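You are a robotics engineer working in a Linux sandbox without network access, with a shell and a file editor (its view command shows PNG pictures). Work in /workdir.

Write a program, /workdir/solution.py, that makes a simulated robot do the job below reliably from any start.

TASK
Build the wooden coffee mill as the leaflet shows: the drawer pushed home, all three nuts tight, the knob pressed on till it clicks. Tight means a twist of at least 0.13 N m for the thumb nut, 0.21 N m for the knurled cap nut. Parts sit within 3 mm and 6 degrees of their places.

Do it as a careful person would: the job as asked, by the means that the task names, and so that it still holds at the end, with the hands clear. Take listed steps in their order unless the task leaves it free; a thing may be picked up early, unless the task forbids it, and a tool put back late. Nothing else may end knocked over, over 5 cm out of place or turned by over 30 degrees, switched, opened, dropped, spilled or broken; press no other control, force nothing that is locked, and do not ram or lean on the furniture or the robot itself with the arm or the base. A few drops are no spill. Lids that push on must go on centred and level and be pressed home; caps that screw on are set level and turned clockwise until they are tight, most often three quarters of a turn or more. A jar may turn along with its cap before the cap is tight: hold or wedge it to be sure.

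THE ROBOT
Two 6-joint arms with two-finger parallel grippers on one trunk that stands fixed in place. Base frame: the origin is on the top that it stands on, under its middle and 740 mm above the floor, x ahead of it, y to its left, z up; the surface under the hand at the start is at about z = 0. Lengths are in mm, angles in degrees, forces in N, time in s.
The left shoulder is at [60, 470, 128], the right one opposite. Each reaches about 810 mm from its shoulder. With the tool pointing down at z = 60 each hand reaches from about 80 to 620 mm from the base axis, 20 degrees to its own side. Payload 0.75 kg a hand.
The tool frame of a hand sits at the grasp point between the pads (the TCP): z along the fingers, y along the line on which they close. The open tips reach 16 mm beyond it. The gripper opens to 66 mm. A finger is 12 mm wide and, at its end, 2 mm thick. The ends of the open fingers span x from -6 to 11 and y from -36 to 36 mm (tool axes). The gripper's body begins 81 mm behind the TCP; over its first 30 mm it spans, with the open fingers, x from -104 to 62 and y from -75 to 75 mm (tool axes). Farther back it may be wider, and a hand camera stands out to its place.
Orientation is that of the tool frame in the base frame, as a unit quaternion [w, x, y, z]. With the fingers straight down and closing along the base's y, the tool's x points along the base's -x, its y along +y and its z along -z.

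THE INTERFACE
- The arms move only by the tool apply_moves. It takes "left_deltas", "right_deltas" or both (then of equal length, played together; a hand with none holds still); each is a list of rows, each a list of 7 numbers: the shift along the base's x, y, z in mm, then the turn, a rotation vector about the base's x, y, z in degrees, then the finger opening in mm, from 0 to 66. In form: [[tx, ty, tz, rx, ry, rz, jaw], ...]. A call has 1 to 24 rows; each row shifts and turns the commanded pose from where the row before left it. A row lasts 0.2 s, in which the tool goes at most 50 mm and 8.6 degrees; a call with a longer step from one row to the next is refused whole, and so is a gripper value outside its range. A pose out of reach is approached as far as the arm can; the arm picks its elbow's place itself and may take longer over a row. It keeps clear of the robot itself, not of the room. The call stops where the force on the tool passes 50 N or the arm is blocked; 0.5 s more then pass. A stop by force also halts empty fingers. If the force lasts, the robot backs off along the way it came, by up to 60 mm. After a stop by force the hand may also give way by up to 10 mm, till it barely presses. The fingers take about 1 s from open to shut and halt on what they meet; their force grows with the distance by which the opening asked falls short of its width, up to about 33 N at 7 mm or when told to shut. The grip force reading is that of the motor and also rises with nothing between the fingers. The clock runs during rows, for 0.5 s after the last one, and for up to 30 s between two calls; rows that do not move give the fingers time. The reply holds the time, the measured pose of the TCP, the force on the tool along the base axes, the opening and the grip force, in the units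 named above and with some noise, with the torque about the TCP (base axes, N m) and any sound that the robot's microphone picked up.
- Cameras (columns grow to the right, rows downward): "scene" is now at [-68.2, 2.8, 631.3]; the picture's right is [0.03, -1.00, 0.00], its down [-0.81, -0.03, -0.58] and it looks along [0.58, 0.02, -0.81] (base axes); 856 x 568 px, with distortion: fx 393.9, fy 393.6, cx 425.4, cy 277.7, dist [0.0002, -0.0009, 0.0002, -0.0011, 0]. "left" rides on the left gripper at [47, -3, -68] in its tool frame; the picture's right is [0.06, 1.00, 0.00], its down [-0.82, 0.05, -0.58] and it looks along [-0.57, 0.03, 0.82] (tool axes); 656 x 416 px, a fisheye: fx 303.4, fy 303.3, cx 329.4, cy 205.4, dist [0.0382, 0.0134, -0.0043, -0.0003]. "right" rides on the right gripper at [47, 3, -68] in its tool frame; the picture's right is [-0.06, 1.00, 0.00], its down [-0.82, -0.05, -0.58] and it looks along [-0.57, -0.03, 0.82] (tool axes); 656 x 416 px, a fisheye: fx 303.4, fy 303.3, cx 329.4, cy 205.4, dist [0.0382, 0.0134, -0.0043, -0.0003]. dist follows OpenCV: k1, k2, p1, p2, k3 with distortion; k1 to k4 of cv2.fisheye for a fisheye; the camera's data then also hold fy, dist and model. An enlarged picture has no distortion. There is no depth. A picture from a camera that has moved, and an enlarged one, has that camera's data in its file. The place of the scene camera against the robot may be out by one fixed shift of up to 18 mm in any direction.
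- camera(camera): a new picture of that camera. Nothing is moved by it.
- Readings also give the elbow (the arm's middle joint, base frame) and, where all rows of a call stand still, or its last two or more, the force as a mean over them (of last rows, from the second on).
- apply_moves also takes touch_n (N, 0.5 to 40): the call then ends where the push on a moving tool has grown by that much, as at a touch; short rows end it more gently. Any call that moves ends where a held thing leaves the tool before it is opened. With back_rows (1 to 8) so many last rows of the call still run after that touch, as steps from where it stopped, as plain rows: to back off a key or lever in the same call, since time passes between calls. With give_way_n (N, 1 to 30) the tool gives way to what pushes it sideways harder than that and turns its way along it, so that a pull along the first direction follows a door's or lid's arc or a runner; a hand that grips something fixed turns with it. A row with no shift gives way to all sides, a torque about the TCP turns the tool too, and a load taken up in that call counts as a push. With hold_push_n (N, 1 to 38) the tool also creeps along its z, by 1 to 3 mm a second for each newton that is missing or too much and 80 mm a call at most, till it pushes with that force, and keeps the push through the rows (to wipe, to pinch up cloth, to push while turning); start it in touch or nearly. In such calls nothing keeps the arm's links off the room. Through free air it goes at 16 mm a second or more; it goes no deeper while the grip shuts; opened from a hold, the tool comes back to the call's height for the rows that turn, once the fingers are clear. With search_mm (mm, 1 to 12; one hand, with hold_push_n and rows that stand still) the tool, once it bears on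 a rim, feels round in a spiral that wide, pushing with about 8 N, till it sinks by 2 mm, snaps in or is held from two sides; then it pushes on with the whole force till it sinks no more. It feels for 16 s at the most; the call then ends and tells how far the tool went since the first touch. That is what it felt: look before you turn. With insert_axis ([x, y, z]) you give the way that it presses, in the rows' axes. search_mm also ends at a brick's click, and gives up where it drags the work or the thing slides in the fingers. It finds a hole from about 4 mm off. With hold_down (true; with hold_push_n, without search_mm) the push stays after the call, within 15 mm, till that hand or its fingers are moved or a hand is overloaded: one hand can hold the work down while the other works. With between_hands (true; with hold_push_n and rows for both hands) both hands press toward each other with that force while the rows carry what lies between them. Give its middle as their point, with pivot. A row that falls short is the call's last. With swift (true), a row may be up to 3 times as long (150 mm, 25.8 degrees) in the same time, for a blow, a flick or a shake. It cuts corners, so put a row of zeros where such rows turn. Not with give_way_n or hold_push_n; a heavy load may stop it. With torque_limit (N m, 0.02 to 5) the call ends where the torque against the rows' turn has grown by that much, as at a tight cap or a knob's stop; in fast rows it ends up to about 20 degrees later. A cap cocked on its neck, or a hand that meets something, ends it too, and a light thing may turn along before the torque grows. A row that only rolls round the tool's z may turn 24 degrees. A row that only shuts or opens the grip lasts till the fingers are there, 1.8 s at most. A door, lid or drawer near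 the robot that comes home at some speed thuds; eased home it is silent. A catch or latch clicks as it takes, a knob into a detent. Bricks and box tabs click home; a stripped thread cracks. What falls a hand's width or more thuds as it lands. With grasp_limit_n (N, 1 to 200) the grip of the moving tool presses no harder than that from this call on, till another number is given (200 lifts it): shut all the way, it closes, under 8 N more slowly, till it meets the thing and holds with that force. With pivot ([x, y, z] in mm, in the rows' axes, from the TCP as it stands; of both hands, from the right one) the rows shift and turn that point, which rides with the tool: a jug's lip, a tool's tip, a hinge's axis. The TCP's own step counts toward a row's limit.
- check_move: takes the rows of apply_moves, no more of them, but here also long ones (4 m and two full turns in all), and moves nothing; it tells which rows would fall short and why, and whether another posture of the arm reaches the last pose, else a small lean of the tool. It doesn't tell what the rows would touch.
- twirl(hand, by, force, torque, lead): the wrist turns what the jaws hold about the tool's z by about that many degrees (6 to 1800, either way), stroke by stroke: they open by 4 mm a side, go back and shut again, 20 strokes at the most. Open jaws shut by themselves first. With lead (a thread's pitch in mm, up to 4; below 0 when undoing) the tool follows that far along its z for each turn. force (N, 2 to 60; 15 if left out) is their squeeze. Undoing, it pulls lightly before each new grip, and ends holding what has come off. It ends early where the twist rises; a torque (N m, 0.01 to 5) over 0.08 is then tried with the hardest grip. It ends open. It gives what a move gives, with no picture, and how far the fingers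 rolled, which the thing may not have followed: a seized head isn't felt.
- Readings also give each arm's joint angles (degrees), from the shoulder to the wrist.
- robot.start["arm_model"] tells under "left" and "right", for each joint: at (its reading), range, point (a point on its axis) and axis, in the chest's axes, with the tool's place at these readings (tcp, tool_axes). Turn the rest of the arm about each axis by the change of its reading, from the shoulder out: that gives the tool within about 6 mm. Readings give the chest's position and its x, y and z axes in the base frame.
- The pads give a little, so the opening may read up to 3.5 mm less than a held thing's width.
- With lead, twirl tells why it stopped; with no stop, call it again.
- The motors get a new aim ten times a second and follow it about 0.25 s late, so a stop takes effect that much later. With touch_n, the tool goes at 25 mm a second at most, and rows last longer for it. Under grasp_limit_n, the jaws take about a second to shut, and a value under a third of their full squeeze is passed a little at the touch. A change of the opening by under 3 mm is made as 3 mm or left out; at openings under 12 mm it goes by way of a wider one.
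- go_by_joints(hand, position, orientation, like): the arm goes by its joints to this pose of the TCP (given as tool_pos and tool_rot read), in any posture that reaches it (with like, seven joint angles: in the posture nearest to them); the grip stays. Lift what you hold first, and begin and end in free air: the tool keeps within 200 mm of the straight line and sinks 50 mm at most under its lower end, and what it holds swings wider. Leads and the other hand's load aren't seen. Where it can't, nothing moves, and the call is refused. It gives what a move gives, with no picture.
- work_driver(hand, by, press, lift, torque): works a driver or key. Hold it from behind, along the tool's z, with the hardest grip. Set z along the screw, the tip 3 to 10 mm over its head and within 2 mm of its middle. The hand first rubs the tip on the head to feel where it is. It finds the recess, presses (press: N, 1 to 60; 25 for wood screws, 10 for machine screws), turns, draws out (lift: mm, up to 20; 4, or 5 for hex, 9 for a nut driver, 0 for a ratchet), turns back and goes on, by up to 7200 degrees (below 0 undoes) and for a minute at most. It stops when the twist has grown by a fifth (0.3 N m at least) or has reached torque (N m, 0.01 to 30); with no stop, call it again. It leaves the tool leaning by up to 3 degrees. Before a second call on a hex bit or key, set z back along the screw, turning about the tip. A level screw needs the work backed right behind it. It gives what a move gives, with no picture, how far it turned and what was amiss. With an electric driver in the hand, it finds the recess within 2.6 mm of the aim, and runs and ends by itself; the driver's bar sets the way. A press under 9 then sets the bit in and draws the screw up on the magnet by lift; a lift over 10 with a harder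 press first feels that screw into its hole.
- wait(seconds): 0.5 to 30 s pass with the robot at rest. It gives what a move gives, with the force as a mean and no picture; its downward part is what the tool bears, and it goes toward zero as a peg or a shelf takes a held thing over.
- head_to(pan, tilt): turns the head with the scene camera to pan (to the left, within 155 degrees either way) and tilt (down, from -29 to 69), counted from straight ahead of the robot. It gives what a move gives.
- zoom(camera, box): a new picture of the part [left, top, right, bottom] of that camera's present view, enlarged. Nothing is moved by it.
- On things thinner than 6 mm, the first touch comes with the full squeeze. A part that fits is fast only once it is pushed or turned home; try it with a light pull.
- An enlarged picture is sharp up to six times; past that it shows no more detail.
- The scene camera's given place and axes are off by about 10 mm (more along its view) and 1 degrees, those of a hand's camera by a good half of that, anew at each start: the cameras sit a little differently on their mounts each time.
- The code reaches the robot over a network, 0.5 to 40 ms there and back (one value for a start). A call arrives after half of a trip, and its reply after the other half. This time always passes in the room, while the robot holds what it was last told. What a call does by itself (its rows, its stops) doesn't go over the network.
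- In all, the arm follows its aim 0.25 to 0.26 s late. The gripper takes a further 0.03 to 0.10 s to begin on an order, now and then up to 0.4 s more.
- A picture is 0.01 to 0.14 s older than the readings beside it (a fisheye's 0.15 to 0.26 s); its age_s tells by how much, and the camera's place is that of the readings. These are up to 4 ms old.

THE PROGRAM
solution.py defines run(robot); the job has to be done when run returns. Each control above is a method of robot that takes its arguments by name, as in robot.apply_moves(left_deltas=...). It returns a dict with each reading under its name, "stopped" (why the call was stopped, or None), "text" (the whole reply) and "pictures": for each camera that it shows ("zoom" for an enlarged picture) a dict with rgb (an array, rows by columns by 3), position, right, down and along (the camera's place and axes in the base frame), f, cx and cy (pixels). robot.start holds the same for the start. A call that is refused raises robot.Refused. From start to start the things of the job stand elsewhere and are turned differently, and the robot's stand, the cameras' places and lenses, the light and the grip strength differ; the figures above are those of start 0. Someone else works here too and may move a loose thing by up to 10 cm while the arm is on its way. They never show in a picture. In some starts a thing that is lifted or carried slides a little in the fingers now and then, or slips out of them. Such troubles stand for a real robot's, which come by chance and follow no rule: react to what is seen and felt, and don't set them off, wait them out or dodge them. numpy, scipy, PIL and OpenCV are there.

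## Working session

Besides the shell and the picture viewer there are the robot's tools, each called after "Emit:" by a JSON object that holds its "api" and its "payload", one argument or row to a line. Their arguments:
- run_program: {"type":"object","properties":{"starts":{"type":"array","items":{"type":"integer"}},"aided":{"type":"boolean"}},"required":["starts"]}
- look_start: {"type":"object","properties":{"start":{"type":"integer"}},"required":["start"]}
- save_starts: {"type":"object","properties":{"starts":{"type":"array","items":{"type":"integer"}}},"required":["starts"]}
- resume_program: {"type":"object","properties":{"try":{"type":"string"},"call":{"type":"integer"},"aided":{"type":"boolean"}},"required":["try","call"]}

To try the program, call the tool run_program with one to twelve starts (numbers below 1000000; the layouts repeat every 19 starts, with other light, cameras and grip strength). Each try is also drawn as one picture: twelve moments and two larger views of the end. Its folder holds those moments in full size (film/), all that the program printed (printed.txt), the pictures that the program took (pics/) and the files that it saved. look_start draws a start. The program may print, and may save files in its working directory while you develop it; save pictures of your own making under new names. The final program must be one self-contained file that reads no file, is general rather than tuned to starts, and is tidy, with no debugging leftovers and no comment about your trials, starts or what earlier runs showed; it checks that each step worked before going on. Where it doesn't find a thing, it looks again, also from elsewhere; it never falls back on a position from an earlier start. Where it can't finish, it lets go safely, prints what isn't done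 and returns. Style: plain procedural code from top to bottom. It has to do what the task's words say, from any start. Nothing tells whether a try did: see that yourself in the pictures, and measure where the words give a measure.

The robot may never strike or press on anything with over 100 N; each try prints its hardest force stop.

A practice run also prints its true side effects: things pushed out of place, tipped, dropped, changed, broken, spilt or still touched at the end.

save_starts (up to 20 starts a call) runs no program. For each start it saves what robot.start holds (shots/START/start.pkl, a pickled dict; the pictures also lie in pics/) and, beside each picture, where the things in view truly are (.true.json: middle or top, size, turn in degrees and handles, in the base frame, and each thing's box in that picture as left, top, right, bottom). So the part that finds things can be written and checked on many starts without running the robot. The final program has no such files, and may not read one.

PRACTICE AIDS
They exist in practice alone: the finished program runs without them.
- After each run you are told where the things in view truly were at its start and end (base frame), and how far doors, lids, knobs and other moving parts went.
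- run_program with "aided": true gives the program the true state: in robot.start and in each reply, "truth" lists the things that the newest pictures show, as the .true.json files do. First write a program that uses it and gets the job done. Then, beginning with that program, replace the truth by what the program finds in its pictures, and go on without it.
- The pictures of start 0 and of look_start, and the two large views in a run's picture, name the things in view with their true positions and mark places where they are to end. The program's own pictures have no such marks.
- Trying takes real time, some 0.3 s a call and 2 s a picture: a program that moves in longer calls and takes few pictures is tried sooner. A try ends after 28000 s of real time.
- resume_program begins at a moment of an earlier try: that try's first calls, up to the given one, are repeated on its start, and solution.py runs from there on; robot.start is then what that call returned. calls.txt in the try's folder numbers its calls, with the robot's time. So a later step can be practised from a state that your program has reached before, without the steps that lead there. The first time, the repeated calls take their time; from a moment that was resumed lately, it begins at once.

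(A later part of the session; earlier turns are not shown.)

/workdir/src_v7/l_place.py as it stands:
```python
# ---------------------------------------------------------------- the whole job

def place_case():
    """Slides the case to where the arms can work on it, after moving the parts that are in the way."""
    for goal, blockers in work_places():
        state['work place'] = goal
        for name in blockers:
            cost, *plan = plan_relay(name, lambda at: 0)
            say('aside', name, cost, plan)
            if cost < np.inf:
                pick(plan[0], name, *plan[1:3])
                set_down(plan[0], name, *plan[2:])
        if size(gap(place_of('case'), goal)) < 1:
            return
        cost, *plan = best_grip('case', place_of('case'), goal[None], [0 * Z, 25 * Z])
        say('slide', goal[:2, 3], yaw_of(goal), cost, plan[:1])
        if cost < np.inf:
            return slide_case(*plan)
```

Emit:
{"api": "run_program", "payload": {
  "starts": [0,1,2,4,13,17],
  "aided": true
}}

```text
start 0: the program ran to its end; ended at 164 s after 89 calls; force stops 0; side effects: none; picture: runs/042_start0/film.png
truly, at the start (base frame, mm): mill case middle [362.0, -84.0, 78.0], turned 114.0 degrees; burr shaft middle [281.0, 112.0, 56.0], turned 138.0 degrees; ring burr middle [194.0, 269.0, 9.0], turned 91.0 degrees; mill hopper middle [511.0, 220.0, 25.0], turned -118.0 degrees; bearing bridge middle [380.0, 194.0, 5.0], turned 107.0 degrees; nylon collar middle [343.0, -357.0, 6.0], turned -111.0 degrees; notched wheel middle [197.0, 53.0, 4.0], turned 173.0 degrees; mill crank middle [176.0, -228.0, 12.0], turned 77.0 degrees; mill drawer middle [504.0, -402.0, 20.0], turned -108.0 degrees; thumb nut middle [388.0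, 295.0, 6.0], turned 55.0 degrees; thumb nut middle [515.0, -85.0, 6.0], turned -132.0 degrees; knurled cap nut middle [487.0, -142.0, 9.0], turned 137.0 degrees; crank knob middle [272.0, 50.0, 14.0], turned 156.0 degrees; shaft block middle [452.0, 61.0, 8.0], turned -92.0 degrees; leaflet middle [660.0, -91.0, 132.0], turned -93.0 degrees
truly, at the end (base frame, mm): mill case middle [362.0, -84.0, 78.0], turned 114.0 degrees; burr shaft middle [281.0, 112.0, 56.0], turned 138.0 degrees; ring burr middle [194.0, 269.0, 9.0], turned 91.0 degrees; mill hopper middle [511.0, 220.0, 25.0], turned -118.0 degrees; bearing bridge middle [380.0, 194.0, 5.0], turned 107.0 degrees; nylon collar middle [343.0, -357.0, 6.0], turned -111.0 degrees; notched wheel middle [197.0, 53.0, 4.0], turned 173.0 degrees; mill crank middle [176.0, -228.0, 12.0], turned 77.0 degrees; mill drawer middle [504.0, -402.0, 20.0], turned -108.0 degrees; thumb nut middle [388.0, 295.0, 6.0], turned 55.0 degrees; thumb nut middle [515.0, -85.0, 6.0], turned -132.0 degrees; knurled cap nut middle [487.0, -142.0, 9.0], turned 137.0 degrees; crank knob middle [272.0, 50.0, 14.0], turned 156.0 degrees
[88] survey off: ['leaflet 11', 'drawer 8', 'hopper 7', 'collar 7', 'thumb nut 1 6', 'thumb nut 2 7', 'block 6'] case [-1.14 -4.5  -0.76] 301 s
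[88] Stopped: 'work place'. Not done: drawer, shaft, ring, hopper, bridge, thumb nut 1, thumb nut 2, collar, wheel, crank, cap nut, knob
[89] END shaft [212.   -5.7 -80. ] yaw 0.0 tilt 0 @89 ring [390.8   9.9 -88.5] yaw -23.0 tilt 0 @89 hopper [ 217.1 -259.8  -80. ] yaw 0.0 tilt 0 @89 bridge [ 246.6 -129.5 -136. ] yaw -7.0 tilt 0 @89 collar [-241.7  128.4 -146.3] yaw 0.0 tilt 0 @89 wheel [ 192.3   95.  -159. ] yaw 0.0 tilt 0 @89 crank [ -75.9  194.  -169. ] yaw -97.0 tilt 0 @89 thumb nut+ [ 285.7 -177.9 -146. ] yaw 0.0 tilt 0 @89 thumb nut- [ -13.1 -139.4 -146. ] yaw 0.0 tilt 0 @89 cap nut [-103.8  -90.6 -182.4] yaw 0.0 tilt 0 @89 knob [ 119.   -41.6 -182.6] yaw 0.0 tilt 82 @89 drawer [-348.3   23.6  -12. ] yaw -42.0 tilt 0 @89
[89] real time 304 {'apply_moves': (28, 96), 'camera': (9, 14), 'zoom': (46, 105), 'head_to': (4, 6), 'go_by_joints': (2, 2)} began 00:18:33

start 1: the program ran to its end; ended at 102 s after 61 calls; force stops 0; side effects: none; picture: runs/042_start1/film.png
truly, at the start (base frame, mm): mill case middle [301.0, -37.0, 73.0], turned -100.0 degrees; burr shaft middle [83.0, 108.0, 50.0], turned -167.0 degrees; ring burr middle [338.0, 248.0, 4.0], turned 170.0 degrees; mill hopper middle [478.0, 229.0, 20.0], turned -78.0 degrees; bearing bridge middle [165.0, -2.0, 0.0], turned 139.0 degrees; nylon collar middle [317.0, 94.0, 1.0], turned -74.0 degrees; notched wheel middle [156.0, -95.0, -1.0], turned 166.0 degrees; mill crank middle [259.0, -141.0, 7.0], turned -177.0 degrees; mill drawer middle [349.0, -273.0, 15.0], turned 1.0 degrees; thumb nut middle [574.0, 317.0, 1.0], turned -109.0 degrees; thumb nut middle [140.0, 198.0, 1.0], turned -82.0 degrees; knurled cap nut middle [134.0, -271.0, 4.0], turned 64.0 degrees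; crank knob middle [212.0, -409.0, 9.0], turned 32.0 degrees; leaflet middle [544.0, -204.0, 127.0], turned -95.0 degrees; shaft block middle [423.0, 77.0, 3.0], turned -100.0 degrees
truly, at the end (base frame, mm): mill case middle [301.0, -37.0, 73.0], turned -100.0 degrees; burr shaft middle [83.0, 108.0, 50.0], turned -167.0 degrees; ring burr middle [338.0, 248.0, 4.0], turned 170.0 degrees; mill hopper middle [478.0, 229.0, 20.0], turned -78.0 degrees; bearing bridge middle [165.0, -2.0, 0.0], turned 139.0 degrees; nylon collar middle [317.0, 94.0, 1.0], turned -74.0 degrees; notched wheel middle [156.0, -95.0, -1.0], turned 166.0 degrees; mill crank middle [259.0, -141.0, 7.0], turned -177.0 degrees; mill drawer middle [349.0, -273.0, 15.0], turned 1.0 degrees; thumb nut middle [574.0, 317.0, 1.0], turned -109.0 degrees; thumb nut middle [140.0, 198.0, 1.0], turned -82.0 degrees; knurled cap nut middle [134.0, -271.0, 4.0], turned 64.0 degrees; crank knob middle [212.0, -409.0, 9.0], turned 32.0 degrees; leaflet middle [544.0, -204.0, 127.0], turned -95.0 degrees
[61] survey off: ['leaflet 8'] case [-0.    0.62 -0.2 ] 190 s
[61] Stopped: 'work place'. Not done: drawer, shaft, ring, hopper, bridge, thumb nut 1, thumb nut 2, collar, wheel, crank, cap nut, knob
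[61] END shaft [-104.9 -239.9  -81. ] yaw 0.0 tilt 0 @61 ring [-287.1  -13.1  -88.5] yaw -90.0 tilt 0 @61 hopper [-292.7  128.1  -80. ] yaw 0.0 tilt 0 @61 bridge [ -10.9 -140.  -136. ] yaw 59.0 tilt 0 @61 collar [-131.8   -7.  -146.3] yaw 0.0 tilt 0 @61 wheel [  82.3 -132.7 -159. ] yaw 0.0 tilt 0 @61 crank [  89.7  -57.8 -169. ] yaw -137.0 tilt 0 @61 thumb nut- [-153.5 -199.4 -146. ] yaw 0.0 tilt 0 @61 cap nut [ 259.4 -123.8 -182.4] yaw 0.0 tilt 0 @61 knob [ 341.8  -92.4 -182.6] yaw 0.0 tilt 82 @61 drawer [224.1 112.3 -12. ] yaw -79.0 tilt 0 @61
[61] real time 190 {'apply_moves': (19, 69), 'camera': (4, 5), 'zoom': (32, 68), 'head_to': (4, 7), 'go_by_joints': (2, 2)} began 00:18:32

start 2: the program ran to its end; ended at 143 s after 80 calls; force stops 0; side effects: none; picture: runs/042_start2/film.png
truly, at the start (base frame, mm): mill case middle [353.0, 4.0, 73.0], turned -104.0 degrees; burr shaft middle [165.0, 131.0, 50.0], turned -166.0 degrees; ring burr middle [410.0, 223.0, 4.0], turned 71.0 degrees; mill hopper middle [357.0, 414.0, 20.0], turned 90.0 degrees; bearing bridge middle [154.0, -39.0, 0.0], turned 97.0 degrees; nylon collar middle [210.0, 58.0, 1.0], turned -100.0 degrees; notched wheel middle [513.0, 77.0, -1.0], turned -146.0 degrees; mill crank middle [339.0, -300.0, 7.0], turned 158.0 degrees; mill drawer middle [103.0, -203.0, 15.0], turned -112.0 degrees; thumb nut middle [534.0, 230.0, 1.0], turned 40.0 degrees; thumb nut middle [348.0, 243.0, 1.0], turned -163.0 degrees; knurled cap nut middle [534.0, -91.0, 4.0], turned -149.0 degrees; crank knob middle [231.0, -362.0, 9.0], turned -105.0 degrees; shaft block middle [431.0, 149.0, 3.0], turned -88.0 degrees; leaflet middle [671.0, 9.0, 127.0], turned -89.0 degrees
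truly, at the end (base frame, mm): mill case middle [353.0, 4.0, 73.0], turned -104.0 degrees; burr shaft middle [165.0, 131.0, 50.0], turned -166.0 degrees; ring burr middle [410.0, 223.0, 4.0], turned 71.0 degrees; mill hopper middle [357.0, 414.0, 20.0], turned 90.0 degrees; bearing bridge middle [154.0, -39.0, 0.0], turned 97.0 degrees; nylon collar middle [210.0, 58.0, 1.0], turned -100.0 degrees; notched wheel middle [513.0, 77.0, -1.0], turned -146.0 degrees; mill crank middle [339.0, -300.0, 7.0], turned 158.0 degrees; mill drawer middle [103.0, -203.0, 15.0], turned -112.0 degrees; thumb nut middle [534.0, 230.0, 1.0], turned 40.0 degrees; thumb nut middle [348.0, 243.0, 1.0], turned -163.0 degrees; knurled cap nut middle [534.0, -91.0, 4.0], turned -149.0 degrees; crank knob middle [231.0, -362.0, 9.0], turned -105.0 degrees; shaft block middle [431.0, 149.0, 3.0], turned -88.0 degrees
[79] survey off: ['leaflet 6'] case [-0.67  0.78  0.44] 263 s
[79] Stopped: 'work place'. Not done: drawer, shaft, ring, hopper, bridge, thumb nut 1, thumb nut 2, collar, wheel, crank, cap nut, knob
[80] END shaft [ -77.7 -213.1  -81. ] yaw 0.0 tilt 0 @80 ring [-226.3    2.3  -88.5] yaw -5.0 tilt 0 @80 hopper [-398.8  -95.3  -80. ] yaw 0.0 tilt 0 @80 bridge [  89.9 -182.7 -136. ] yaw 21.0 tilt 0 @80 collar [ -17.8 -151.8 -146.3] yaw 0.0 tilt 0 @80 wheel [-109.5  137.6 -159. ] yaw 0.0 tilt 0 @80 crank [ 278.4   25.5 -169. ] yaw -158.0 tilt 0 @80 thumb nut- [-180.7  -62.7 -146. ] yaw 0.0 tilt 0 @80 cap nut [  48.4  198.6 -182.4] yaw 0.0 tilt 0 @80 knob [ 344.6  -99.1 -182.6] yaw 0.0 tilt 82 @80 drawer [ 261.3 -168.5  -12. ] yaw -8.0 tilt 0 @80
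[80] real time 269 {'head_to': (4, 8), 'camera': (7, 12), 'go_by_joints': (2, 1), 'zoom': (42, 92), 'apply_moves': (25, 92)} began 00:18:20

start 4: the program ran to its end; ended at 120 s after 71 calls; force stops 0; side effects: none; picture: runs/042_start4/film.png
truly, at the start (base frame, mm): mill case middle [283.0, 98.0, 70.0], turned -109.0 degrees; burr shaft middle [378.0, -143.0, 48.0], turned 95.0 degrees; ring burr middle [350.0, 287.0, 2.0], turned -151.0 degrees; mill hopper middle [502.0, 252.0, 17.0], turned 163.0 degrees; bearing bridge middle [88.0, 93.0, -3.0], turned -30.0 degrees; nylon collar middle [143.0, -343.0, -1.0], turned -37.0 degrees; notched wheel middle [94.0, -219.0, -3.0], turned -13.0 degrees; mill crank middle [316.0, -104.0, 5.0], turned 66.0 degrees; mill drawer middle [459.0, -283.0, 12.0], turned 57.0 degrees; thumb nut middle [512.0, 99.0, -1.0], turned -123.0 degrees; thumb nut middle [267.0, 303.0, -1.0], turned 131.0 degrees; knurled cap nut middle [330.0, -296.0, 2.0], turned -113.0 degrees; crank knob middle [156.0, -136.0, 6.0], turned 92.0 degrees; shaft block middle [443.0, 166.0, 0.0], turned -97.0 degrees; leaflet middle [657.0, 39.0, 125.0], turned -97.0 degrees
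truly, at the end (base frame, mm): mill case middle [283.0, 98.0, 70.0], turned -109.0 degrees; burr shaft middle [378.0, -143.0, 48.0], turned 95.0 degrees; ring burr middle [350.0, 287.0, 2.0], turned -151.0 degrees; mill hopper middle [502.0, 252.0, 17.0], turned 163.0 degrees; bearing bridge middle [88.0, 93.0, -3.0], turned -30.0 degrees; nylon collar middle [143.0, -343.0, -1.0], turned -37.0 degrees; notched wheel middle [94.0, -219.0, -3.0], turned -13.0 degrees; mill crank middle [316.0, -104.0, 5.0], turned 66.0 degrees; mill drawer middle [459.0, -283.0, 12.0], turned 57.0 degrees; thumb nut middle [512.0, 99.0, -1.0], turned -123.0 degrees; thumb nut middle [267.0, 303.0, -1.0], turned 131.0 degrees; knurled cap nut middle [330.0, -296.0, 2.0], turned -113.0 degrees; crank knob middle [156.0, -136.0, 6.0], turned 92.0 degrees; shaft block middle [443.0, 166.0, 0.0], turned -97.0 degrees
[70] survey off: ['drawer 6'] case [ 2.3  -1.11  0.25] 237 s
[70] Stopped: 'work place'. Not done: drawer, shaft, ring, hopper, bridge, thumb nut 1, thumb nut 2, collar, wheel, crank, cap nut, knob
[71] END shaft [196.9 168.3 -80. ] yaw 0.0 tilt 0 @71 ring [-200.5    1.8  -87.5] yaw -42.0 tilt 0 @71 hopper [-216.9  156.9  -80. ] yaw 0.0 tilt 0 @71 bridge [  68.2 -182.7 -136. ] yaw 79.0 tilt 0 @71 collar [ 462.6   11.2 -145.3] yaw 0.0 tilt 0 @71 wheel [ 361.3  -75.5 -158. ] yaw 0.0 tilt 0 @71 crank [ 160.3   62.5 -168. ] yaw 115.0 tilt 0 @71 thumb nut- [-138.6  -81.9 -145. ] yaw 0.0 tilt 0 @71 cap nut [ 357.2  172.7 -181.4] yaw 0.0 tilt 0 @71 knob [ 222.6 -113.2 -182.6] yaw 0.0 tilt 82 @71 drawer [302.9 314.5 -12. ] yaw -14.0 tilt 0 @71
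[71] real time 241 {'go_by_joints': (2, 1), 'apply_moves': (21, 74), 'head_to': (4, 7), 'zoom': (39, 93), 'camera': (5, 9)} began 00:18:33

start 13: the program ran to its end; ended at 164 s after 92 calls; force stops 0; side effects: none; picture: runs/042_start13/film.png
truly, at the start (base frame, mm): mill case middle [351.0, -136.0, 72.0], turned -98.0 degrees; burr shaft middle [157.0, -209.0, 49.0], turned -136.0 degrees; ring burr middle [479.0, -179.0, 3.0], turned 106.0 degrees; mill hopper middle [458.0, 65.0, 19.0], turned -11.0 degrees; bearing bridge middle [168.0, -1.0, -1.0], turned -20.0 degrees; nylon collar middle [364.0, -37.0, 0.0], turned 113.0 degrees; notched wheel middle [219.0, -76.0, -2.0], turned -93.0 degrees; mill crank middle [330.0, -311.0, 6.0], turned -166.0 degrees; mill drawer middle [253.0, -463.0, 14.0], turned 54.0 degrees; thumb nut middle [254.0, 112.0, 0.0], turned -112.0 degrees; thumb nut middle [267.0, 49.0, 0.0], turned 172.0 degrees; knurled cap nut middle [427.0, -359.0, 3.0], turned 146.0 degrees; crank knob middle [488.0, -98.0, 8.0], turned 33.0 degrees; shaft block middle [436.0, -17.0, 2.0], turned -96.0 degrees; leaflet middle [651.0, -95.0, 126.0], turned -101.0 degrees
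truly, at the end (base frame, mm): mill case middle [351.0, -136.0, 72.0], turned -98.0 degrees; burr shaft middle [157.0, -209.0, 49.0], turned -136.0 degrees; ring burr middle [479.0, -179.0, 3.0], turned 106.0 degrees; mill hopper middle [458.0, 65.0, 19.0], turned -11.0 degrees; bearing bridge middle [168.0, -1.0, -1.0], turned -20.0 degrees; nylon collar middle [364.0, -37.0, 0.0], turned 113.0 degrees; notched wheel middle [219.0, -76.0, -2.0], turned -93.0 degrees; mill crank middle [330.0, -311.0, 6.0], turned -166.0 degrees; mill drawer middle [253.0, -463.0, 14.0], turned 54.0 degrees; thumb nut middle [254.0, 112.0, 0.0], turned -112.0 degrees; thumb nut middle [267.0, 49.0, 0.0], turned 172.0 degrees; knurled cap nut middle [427.0, -359.0, 3.0], turned 146.0 degrees; crank knob middle [488.0, -98.0, 8.0], turned 33.0 degrees
[91] survey off: ['leaflet 10', 'cap nut 6'] case [-4.25  0.49 -0.37] 282 s
[91] Stopped: 'work place'. Not done: drawer, shaft, ring, hopper, bridge, thumb nut 1, thumb nut 2, collar, wheel, crank, cap nut, knob
[92] END shaft [  99.3 -182.   -81. ] yaw 0.0 tilt 0 @92 ring [ 24.8 132.7 -88.5] yaw 24.0 tilt 0 @92 hopper [-213.9   78.   -80. ] yaw 0.0 tilt 0 @92 bridge [-108.2 -200.  -136. ] yaw 78.0 tilt 0 @92 collar [ -99.8   -0.9 -146.3] yaw 0.0 tilt 0 @92 wheel [ -41.  -139.1 -159. ] yaw 0.0 tilt 0 @92 crank [ 156.2  -30.9 -169. ] yaw -128.0 tilt 0 @92 thumb nut- [-121.5 -108.9 -146. ] yaw 0.0 tilt 0 @92 cap nut [ 210.3  106.3 -182.4] yaw 0.0 tilt 0 @92 knob [ -96.7   61.1 -182.6] yaw 0.0 tilt 82 @92 drawer [337.5 -27.5 -12. ] yaw -28.0 tilt 0 @92
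[92] real time 285 {'head_to': (12, 36), 'apply_moves': (23, 77), 'camera': (14, 20), 'go_by_joints': (2, 1), 'zoom': (41, 90)} began 00:19:16

start 17: the program ran to its end; ended at 137 s after 73 calls; force stops 0; side effects: none; picture: runs/042_start17/film.png
truly, at the start (base frame, mm): mill case middle [345.0, -25.0, 76.0], turned 62.0 degrees; burr shaft middle [172.0, 90.0, 54.0], turned 42.0 degrees; ring burr middle [279.0, 339.0, 8.0], turned 73.0 degrees; mill hopper middle [401.0, 260.0, 23.0], turned -106.0 degrees; bearing bridge middle [216.0, 202.0, 3.0], turned -14.0 degrees; nylon collar middle [469.0, -267.0, 5.0], turned -15.0 degrees; notched wheel middle [209.0, -154.0, 3.0], turned 166.0 degrees; mill crank middle [166.0, -30.0, 11.0], turned 94.0 degrees; mill drawer middle [232.0, -324.0, 18.0], turned 54.0 degrees; thumb nut middle [343.0, 168.0, 5.0], turned 81.0 degrees; thumb nut middle [564.0, 324.0, 5.0], turned 154.0 degrees; knurled cap nut middle [447.0, -166.0, 8.0], turned -48.0 degrees; crank knob middle [390.0, -170.0, 12.0], turned 95.0 degrees; shaft block middle [426.0, 153.0, 6.0], turned 90.0 degrees; leaflet middle [632.0, -92.0, 131.0], turned -85.0 degrees
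truly, at the end (base frame, mm): mill case middle [345.0, -25.0, 76.0], turned 62.0 degrees; burr shaft middle [172.0, 90.0, 54.0], turned 42.0 degrees; ring burr middle [279.0, 339.0, 8.0], turned 73.0 degrees; mill hopper middle [401.0, 260.0, 23.0], turned -106.0 degrees; bearing bridge middle [216.0, 202.0, 3.0], turned -14.0 degrees; nylon collar middle [469.0, -267.0, 5.0], turned -15.0 degrees; notched wheel middle [209.0, -154.0, 3.0], turned 166.0 degrees; mill crank middle [166.0, -30.0, 11.0], turned 94.0 degrees; mill drawer middle [232.0, -324.0, 18.0], turned 54.0 degrees; thumb nut middle [343.0, 168.0, 5.0], turned 81.0 degrees; thumb nut middle [564.0, 324.0, 5.0], turned 154.0 degrees; knurled cap nut middle [447.0, -166.0, 8.0], turned -48.0 degrees; crank knob middle [390.0, -170.0, 12.0], turned 95.0 degrees; shaft block middle [426.0, 153.0, 6.0], turned 90.0 degrees
[72] survey off: ['leaflet 7'] case [ 1.77  1.   -0.13] 242 s
[72] Stopped: 'work place'. Not done: drawer, shaft, ring, hopper, bridge, thumb nut 1, thumb nut 2, collar, wheel, crank, cap nut, knob
[73] END shaft [ 20.3 206.7 -80. ] yaw 0.0 tilt 0 @73 ring [290.4 229.2 -87.5] yaw 11.0 tilt 0 @73 hopper [277.9  84.4 -80. ] yaw 0.0 tilt 0 @73 bridge [ 139.9  220.5 -136. ] yaw -76.0 tilt 0 @73 collar [-155.5 -223.1 -145.3] yaw 0.0 tilt 0 @73 wheel [-177.7   59.5 -158. ] yaw 0.0 tilt 0 @73 crank [-108.5  121.2 -168. ] yaw -28.0 tilt 0 @73 thumb nut+ [ 361.   -29.5 -145. ] yaw 0.0 tilt 0 @73 cap nut [ -76.6 -156.3 -181.4] yaw 0.0 tilt 0 @73 knob [-146.9 -177.1 -182.6] yaw 0.0 tilt 82 @73 drawer [-317.1  -16.6  -12. ] yaw -8.0 tilt 0 @73
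[73] real time 247 {'camera': (5, 7), 'zoom': (39, 84), 'go_by_joints': (2, 1), 'head_to': (4, 7), 'apply_moves': (23, 88)} began 00:19:14
```

```bash
cd /workdir && cat exp/odd.py && cat exp/full.py && cat exp/debug.py && cat build.sh final.sh && wc src/*.py && df -h . | tail -1
```

```text
class Done(Exception): pass
def plan_for(name, at): return (0.0,0,0,0,0) if tilt_of(at)<5 else (np.inf,)
_pick=pick
def pick(hand,*a):
    if hand==0: raise Done
    return _pick(hand,*a)
def true_tilt(name):
    k=things[name]['kind']; return [(t['tilt'],t['centre']) for t in DBG['truths'] if TRUE[t['name']]==k]
def upset(name,a):
    kind,at=things[name]['kind'],place_of(name)
    spots,c=free_spots(name); far=from_shoulders(spots); g=from_shoulders(at[:3,3]).argmin()
    c=c+np.linalg.norm(spots-at[:3,3],axis=1)/400+beyond(far[g],400,560)+beyond(-far.min(0),-300,-200); plans=[]
    for _ in range(4):
        spot=spots[c.argmin()]; c[np.linalg.norm(spots-spot,axis=1)<60]=np.inf
        if kind in LENGTHWISE:
            cost,*p=best_grip(name,at,on_spot(kind,[flat(0,0,0,y)@at@pose(turn=np.sign(a)*50*LENGTHWISE[kind]) for y in ROUND],spot),lifts(10,30,60))
            if p:
                p[-1]=lifted(on_spot(kind,[p[-1]@pose(turn=(a-np.sign(a)*50)*LENGTHWISE[kind])],spot)[0],0)
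                while clearance(hand_solids(loose_for(p[2])),(p[-1]@p[1])[None],solids_around(name)+TABLE)[0]<5: p[-1]=lifted(p[-1],2)
                if not np.isfinite(strain(p[0],(p[-1]@p[1])[None])[0]): cost=np.inf
        else: cost,*p=best_grip(name,at,on_spot(kind,[T for y in ROUND[::2] for T in spun(flat(0,0,0,y)@pose(turn=a*Y),ROUND)],spot),lifts(3,30,60))
        plans.append((cost,*p))
    cost,*p=min(plans,key=lambda p:p[0])
    if cost==np.inf: raise Failed('no upset')
    relay(name,*p); note_lost(name); state['done']=[]; search([name],things[name]['near']*[1,1,0])
    print('UPSET',name,a,'seen',round(tilt_of(place_of(name))),true_tilt(name))
def build():
    k=int(abs(state['robot'].start['left_tool_pos'][0]))%3
    tests=[[('bridge',[72]),('crank',[72]),('cap nut',[90,121]),('knob',[134]),('drawer',[66]),('crank',[72,70])],
           [('crank',[-72]),('bridge',[-72]),('knob',[134]),('cap nut',[90,147]),('drawer',[-66]),('crank',[-72,-70])],
           [('crank',[72,70]),('drawer',[66]),('cap nut',[90,178]),('knob',[175]),('bridge',[72]),('crank',[-72])]][k]
    for name,angles in tests:
        try:
            for a in angles: upset(name,a)
        except Failed as e: print('upset failed',name,e); state['handled']=name; recover(name)
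        for attempt in range(4):
            try:
                if attempt: recover(name)
                try: take(name)
                except Done:
                    for hand in lookouts(place_of(name)[:3,3],200,1): see_on_table(hand,name,20)
                    print('RIGHTED',name,true_tilt(name)); break
            except Failed as e: print('again',e); checkpoint('failed')
_run=run
def run(robot):
  try: _run(robot)
  except Exception:
    import traceback; print(traceback.format_exc()[-700:])
  finally: checkpoint(); dump()
_survey=survey
def survey():
    _survey()
    if 'mill case' not in DBG['truth']: return
    TR=from_truth(DBG['truths']); K=TR['case']['at']@inv(place_of('case')); out=[]
    for n,t in things.items():
        if 'at' not in t: out.append(n+' MISSING'); continue
        mid=all_dots(shape_of(n)).mean(0); e=min([size(carry(v['at'],mid)-carry(t['at'],mid)) for v in TR.values() if v['kind']==t['kind']] or [-1])
        if e>6: out.append(f'{n} {e:.0f}')
    print('survey off:',out,'case',gap(TR['case']['at'],place_of('case'))[[0,1,5]],round(time.time()-DBG['t0']),'s')
_ask2=ask
def ask(control,**k):
    r=_ask2(control,**k); tr=r.get('truth')
    c=isinstance(tr,list) and next((t for t in tr if t['name']=='mill case'),None)
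    if c:
        for t in tr:
            p=carry(inv(flat(*c['centre'],c['yaw'])),np.array(t['centre'])); n=TRUE[t['name']]
            DBG.setdefault('rel',{})[n+('+-'[int(p[0]<0)] if n=='thumb nut' else '')]=(p,wrap(t['yaw']-c['yaw']),t['tilt'],DBG['n'])
    return r
_dump=dump
def dump():
    want={'shaft':(0,0,58),'ring':(0,0,19.5),'hopper':(0,0,27),'bridge':(0,0,63),'collar':(0,0,74.3),'wheel':(0,0,85),'crank':(20,34.5,103),'thumb nut+':(50,0,74),'thumb nut-':(-50,0,74),'cap nut':(0,0,113.4),'knob':(40,69.3,118.6),'drawer':(0,-24,-46)}
    R=DBG.get('rel',{}); out=[]
    for n,w in want.items():
        if n in R:
            p,yaw,tilt,k=R[n]; e=size(p-w); a=wrap(yaw,180) if n in('ring','bridge','drawer') else wrap(yaw-60) if n=='crank' else 0
            if e>1.7 or abs(a)>4.5 or tilt>3 or n=='drawer': out.append(f'{n} {(p-w).round(1)} yaw {a:.1f} tilt {tilt} @{k}')
    if R: print('END',*out)
    _dump()
import pickle,time,copy
from PIL import Image
np.set_printoptions(precision=2,suppress=True,linewidth=200)
DBG=dict(n=0,views=[],t0=time.time(),calls=[],truth={})
LOG=open('log.txt','w')
def say(*a): _print(f"[{DBG['n']}]",*a,file=LOG,flush=True)
_print=print
def print(*a): say('PRINT',*a); _print(f"[{DBG['n']}]",*a)
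_ask=ask
def ask(control,**k):
    t=time.time(); r=_ask(control,**k); DBG['n']+=1; DBG.setdefault('times',[]).append((DBG['n'],control,time.time()-t,r.get('clock')))
    for t in r.get('truth',[]) if isinstance(r.get('truth'),list) else []: DBG['truth'][t['name']]=t; DBG['truths']=[u for u in DBG.get('truths',[]) if u['name']!=t['name'] or t['name']=='thumb nut' and size(np.subtract(u['centre'],t['centre']))>15]+[t]
    DBG['calls'].append((DBG['n'],control,k,{a:b for a,b in r.items() if a not in('pictures','text','truth')}))
    if 'left_tool_pos' in r and control!='camera': DBG['lastmove']=DBG['n']-DBG.get('skew',0)
    if r['stopped']: say('STOPPED',control,r['stopped'])
    extra=[l for l in r['text'].split('\n') if l.split(':')[0] not in robot_keys()]
    if extra and control not in('zoom','camera'): say('TEXT',' | '.join(extra)[:400])
    return r
def robot_keys(): return {'clock','chest position','chest axes','head pan, tilt',''}|{f'{h}_{k}' for h in HANDS for k in('tool_pos','tool_rot','ft_force','ft_torque','finger_gap','grip_force','joint angles','elbow','mean force')}|{f"{h} joints allow a turn about the tool's z of" for h in HANDS}
def keep(v,hand):
    if 'n' in v: return v
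    v['n']=DBG['n']; v['hand']=hand; hand=hand if hand in HANDS else 'left'
    DBG['views'].append(dict({k:v[k] for k in('at','f','centre','fisheye','n','hand')},jpg=cv2.imencode('.jpg',v['rgb'],[1,97,cv2.IMWRITE_JPEG_SAMPLING_FACTOR,cv2.IMWRITE_JPEG_SAMPLING_FACTOR_444])[1],q=angles_now(hand),tool=tool_now(hand),gap=reading(hand,'finger_gap'),things=copy.deepcopy(things),fits=[]))
    return v
_hand_view=hand_view
def hand_view(hand,*a,**k): return keep(_hand_view(hand,*a,**k),hand)
_zoom_in=zoom_in
def zoom_in(w,*a,**k): return keep(_zoom_in(w,*a,**k),w['camera'])
_fit_among=fit_among
def fit_among(solids,T,view,*a,**k):
    r=_fit_among(solids,T,view,*a,**k); kind=next((n for n,s in SHAPES.items() if s[0] is solids[0]),'mix')
    for v in DBG['views'][-3:]:
        if view.get('n')==v['n']: v['fits'].append((kind,r[0],r[1],T[0]))
    return r
_fit_near=fit_near
def fit_near(solids,T,view,*a,**k):
    t=time.time(); r=_fit_near(solids,T,view,*a,**k); T=T[0]; kind=next((n for n,s in SHAPES.items() if s is solids),'mix')
    say('fit',kind,'share %.2f'%r[1],'moved',gap(T,r[0]),'%.1fs'%(time.time()-t))
    for v in DBG['views'][-3:]:
        if view.get('n')==v['n']: v['fits'].append((kind,r[0],r[1],T))
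    return r
def dump():
    pickle.dump(dict(views=DBG['views'],calls=DBG['calls'],times=DBG.get('times'),things=things,state={k:v for k,v in state.items() if k not in('robot','reading','lens','scene')}),open('log.pkl','wb'))
    print('real time',round(time.time()-DBG['t0']),{c:(sum(t[1]==c for t in DBG['times']),round(sum(t[2] for t in DBG['times'] if t[1]==c))) for c in {t[1] for t in DBG.get('times',[])}},'began',time.strftime('%X',time.gmtime(DBG['t0'])))
TRUE={'mill case':'case','burr shaft':'shaft','ring burr':'ring','mill hopper':'hopper','bearing bridge':'bridge','nylon collar':'collar','notched wheel':'wheel','mill crank':'crank','mill drawer':'drawer','thumb nut':'thumb nut','knurled cap nut':'cap nut','crank knob':'knob','shaft block':'block','leaflet':'leaflet'}
def from_truth(truth):
    z0=next(t['foot_top_z'][0] for t in truth if t['name']=='mill case'); out={}
    for t in truth:
        kind=TRUE[t['name']]; name=kind
        if kind=='thumb nut': name='thumb nut 2' if 'thumb nut 1' in out else 'thumb nut 1'
        d=all_dots(SHAPES[kind]); mid=(d.min(0)+d.max(0))/2
        T=flat(*(np.array(t['centre'])-[0,0,z0]),t['yaw'])
        if kind in('thumb nut','cap nut'): T=T@flat(0,0,0,12)
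        if kind=='wheel': T=T@flat(0,0,0,-4)
        if kind=='knob': T=T@pose(turn=(0,-82,0))
        if kind=='block' and t['tilt']==90: T=T@pose(turn=(90,0,0))
        out[name]=dict(kind=kind,at=T@pose(-mid))
    return out
def begin(robot):
    state.update(robot=robot,reading=robot.start); learn_arms(robot.start)
    things.update(from_truth(robot.start['truth']))
    for hand in HANDS: calibrate_mount(hand,robot.start['pictures'][hand]); say(hand,'mount',state['mount'][hand][:3,3])
    for hand in HANDS: relax(hand)
def checkpoint(tag=''):
    pickle.dump(dict(things=things,state={k:v for k,v in state.items() if k not in('robot','reading')}),open(f'cp{DBG["n"]}.pkl','wb')); say('CHECKPOINT',tag,'resume at',DBG.get('lastmove'),round(state['reading']['clock'],1))
def restore(robot,run,n,call=None):
    import glob
    d=pickle.load(open(f'/workdir/runs/{run}/cp{n}.pkl','rb')); things.update(d['things']); state.update(d['state'],robot=robot,reading=robot.start); DBG['n']=call or n; state.setdefault('slack',{h:np.zeros(6) for h in HANDS})
_play=play
def play(hand,rows,**k):
    a=tool_now(hand); r=_play(hand,rows,**k)
    if DBG.get('verbose',True): say('  move',hand,len(rows),'cmd',np.sum(rows,0)[:3],'got',gap(a,tool_now(hand))[:3],'at',tool_now(hand)[:3,3],'F',np.array(reading(hand,'ft_force')),'gap',reading(hand,'finger_gap'),k or '')
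    return r
_roll=roll
def roll(hand,angle,*a,**k):
    v=DBG.get('verbose',True); DBG['verbose']=False; r=_roll(hand,angle,*a,**k); DBG['verbose']=v
    say('  roll',round(angle),'q',angles_now(hand),'at',tool_now(hand)[:3,3],'F',reading(hand,'ft_force'),'T',reading(hand,'ft_torque'),reading(hand,'finger_gap'),reading(hand,'grip_force')); return r
def truth_find(name):
    T=from_truth(list(DBG['truth'].values())) if 'nut' not in name or 'cap' in name else None
    r=ask('camera',camera='scene'); T=from_truth(r['truth']+([] if any(t['name']=='mill case' for t in r['truth']) else [DBG['truth']['mill case']]))
    c=[t['at'] for t in T.values() if t['kind']==things[name]['kind']]
    if c: note_place(name,at=min(c,key=lambda at:size(at[:3,3]-place_of(name)[:3,3]))); say('truth_find',name,place_of(name)[:3,3])
def again(f,*a):
    for k in range(3):
        try: return f(*a)
        except Failed as e:
            say('FAILED',e)
            if 'is not where' not in str(e) or 'case' in str(e): raise
            for h in HANDS: park(h)
            truth_find(str(e)[4:].split(' is not')[0])
_fit_at=fit_at
def fit_at(view,kind,spot,*a):
    r=_fit_at(view,kind,spot,*a); say('FIT_AT',view['camera'],kind,spot[:2],'%.2f'%r[0],r[1][:3,3],round(tilt_of(r[1]))); return r
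#!/bin/bash
# build.sh [extra files] : library + experiment -> solution.py
cd /workdir
python3 - "$@" <<'P'
import sys,glob
fs=[f for f in sorted(glob.glob('src/*.py'))]
open('solution.py','w').write('\n\n\n'.join(open(f).read().strip('\n') for f in fs+sys.argv[1:])+'\n')
P
python3 -c "import ast;ast.parse(open('/workdir/solution.py').read())" && wc -l solution.py
#!/bin/bash
# builds the clean solution.py: src without the say()/checkpoint() lines
cd /workdir && ./build.sh >/dev/null && python3 - <<'P'
import ast
src=open('solution.py').read(); drop=set()
for n in ast.walk(ast.parse(src)):
    if isinstance(n,ast.Expr) and isinstance(n.value,ast.Call) and getattr(n.value.func,'id','') in('say','checkpoint'):
        drop|=set(range(n.lineno,n.end_lineno+1))
out='\n'.join(l for i,l in enumerate(src.split('\n'),1) if i not in drop); ast.parse(out)
open('solution.py','w').write(out); print(len(out.split('\n')),'lines; longest',max(map(len,out.split('\n'))))
P
python3 chk.py
    88    312   2197 src/a_head.py
   183   1194   9235 src/b_shapes.py
    98    891   6346 src/c_parts.py
   144    955   7434 src/d_fit.py
   175    937   7632 src/e_arm.py
   186   1032   7645 src/f_move.py
   185   1247  10152 src/g_look.py
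   143   1134   7806 src/h_plan.py
   121    817   6187 src/h_spots.py
   284   1737  14042 src/h_zfind.py
   137    799   6283 src/i_pick.py
   394   2269  17677 src/j_seat.py
   280   1339  11252 src/k_nuts.py
   162    624   5987 src/l_place.py
  2580  15287 119875 total
/dev/vda        252G   20G   62G  25% /
```

```bash
cd /workdir && cat src/l_place.py
```

```text
# ---------------------------------------------------------------- the whole job

ATTEMPTS = 10  # at each step


def shift_case():
    """Slides the case to a handier place, after moving the parts that are in the way. False if there is none."""
    for goal, blockers in work_places():
        state['work place'] = goal
        for name in blockers:
            if name == 'ring':
                see_lugs()
            cost, *plan = plan_relay(name, lambda at: 0)
            say('aside', name, cost, plan[:1])
            if cost < np.inf:
                relay(name, *plan)
        now = place_of('case')
        step = gap(now, goal)
        if size(step[[0, 1, 5]]) < 2:
            break
        backs = lifts(25) + [nudge(now, share * step) @ inv(goal) for share in np.linspace(0, 1, 9)]
        cost, *plan = best_grip('case', now, goal[None], backs)
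        say('slide', goal[:2, 3], yaw_of(goal), 'from', place_of('case')[:2, 3], yaw_of(place_of('case')), cost, plan[:1])
        if cost < np.inf:
            slide_case(*plan)
            say('slid', gap(goal, place_of('case')), 'pitch', 180 - tilt_of(plan[1]))
            return True
    return False


def place_case():
    for _ in range(5):
        if not shift_case():
            break
    state['work place'] = place_of('case')


def do_step(name):
    begun = 'seat' in things[name]
    if name in ('drawer', 'shaft') and not begun:
        place_case()
    if name == 'drawer':
        if not begun:
            put_drawer()
        push_drawer()
    elif name == 'knob':
        if not begun:
            put_knob()
        if not state['clicked']:
            press_knob()
        turn_crank(CRANK_YAW, 1.8)
    elif name in FASTENED:
        screw_on(name)
    elif not begun:
        slide_on(name)
    check_seat(name)


def put_aside(hand, name):
    """Sets a held part down on a free spot nearby, upright if the grip allows that."""
    at, kind = place_of(name), things[name]['kind']
    spots, costs = free_spots(name)
    costs += np.linalg.norm(spots - at[:3, 3], axis=1) / 300 + beyond(from_shoulders(spots)[HANDS.index(hand)], 450, 600)
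    costs += beyond(-from_shoulders(spots).min(0), -260, -180)
    goals = on_spot(kind, [pointing(0 * Z, yaw, pitch) @ things[name]['held'][1]
                           for yaw in ROUND for pitch in range(-60, 61, 2)], spots[costs.argmin()])
    tilts = np.array([tilt_of(T) for T in goals])
    costs = tilts / 15 + np.abs(tilts[:, None] - RESTS[kind]).min(1) / (0.5 if kind == 'shaft' else 4)
    ways = np.array(lifts(3)) @ tool_for(name, goals)[:, None]
    costs += np.minimum(mill_effort(hand, ways, loose_for(reading(hand, 'finger_gap'))), 500)
    set_down(hand, name, goals[costs.argmin()])


def free_hand(hand):
    """Empties the hand safely, and takes it out of the way."""
    name = held_by(hand)
    if name == 'case':
        let_go(hand, name, at=flat(*place_of(name)[:2, 3], 0, yaw_of(place_of(name))))
    elif name and reading(hand, 'finger_gap') < 5 and not see_in_hand(hand, name, hand_view(hand)):
        note_lost(name)
    elif name:
        if name == 'drawer' and size(gap(drawer_at(drawer_out()), place_of(name))) < 12 and drawer_out() < 100:
            glide(hand, tool_for(name, drawer_at(110, 2)), 5.0)
        rise(hand, 20)
        put_aside(hand, name)
    if reading(hand, 'finger_gap') > 3 and not state['jaw'][hand]:
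        set_jaw(hand, loose_for(reading(hand, 'finger_gap') + 2))
    if clearance(hand_solids(opening_of(hand)), tool_now(hand)[None], solids_around() + TABLE)[0] < 20:
        back_off(hand, 50)


def recover(name):
    """After a mishap: frees the hands, and finds out where the mill and the part in question are now."""
    for hand in HANDS:
        free_hand(hand)
    if 'trying' in state:
        key, tool = state.pop('trying')
        state['tried'].setdefault(key, []).append(tool)
    find_mill()
    if 'crank' in state['done']:
        see_crank()
    part = state.get('handled', name)
    if part == 'case':
        return
    near = things[part]['near'] if missing([part]) else place_of(part)[:3, 3]
    if 'at' in things[part]:
        try:
            for hand in lookouts(near, 220, 1):
                return see_on_table(hand, part, 15)
        except Failed:
            pass
    note_place(part, near=near)
    by_seat = part == name and size((near - seat_of(part)[:3, 3])[:2]) < 120 and near[2] > seat_of(part)[2, 3] - 6
    at = look_at_seat(part) if by_seat else None
    if at is None:
        search([part], near * [1, 1, 0])
    else:
        note_place(part, seat=in_case(at))


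def build():
    for name in SEATS:
        attempt = 0
        while name not in state['done']:
            try:
                if attempt:
                    recover(name)
                do_step(name)
                state['done'].append(name)
                state.pop('handled', None)
                checkpoint(name)
            except (Failed, state['robot'].Refused) as trouble:
                attempt += 1
                if attempt == ATTEMPTS:
                    raise
                print(f'Trying again, as {trouble}.')
                checkpoint('failed')
        if name in FASTENED[1:]:
            try:
                keep_drawer_home()
            except Failed as trouble:
                print(f'The drawer may have come out, and {trouble}.')


def run(robot):
    things.clear()
    state.clear()
    state.update(robot=robot, reading=robot.start, head=np.eye(4), clicked=False, done=[], tried={})
    learn_arms(robot.start)
    try:
        survey()
        checkpoint('surveyed')
        build()
        print('The mill is built.')
    except Exception as trouble:
        print(f'Stopped: {trouble}. Not done:', ', '.join(name for name in SEATS if name not in state['done']))
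    for hand in HANDS:
        try:
            free_hand(hand)
            park(hand)
        except Exception as trouble:
            print(f'The {hand} hand is not clear: {trouble}.')
```

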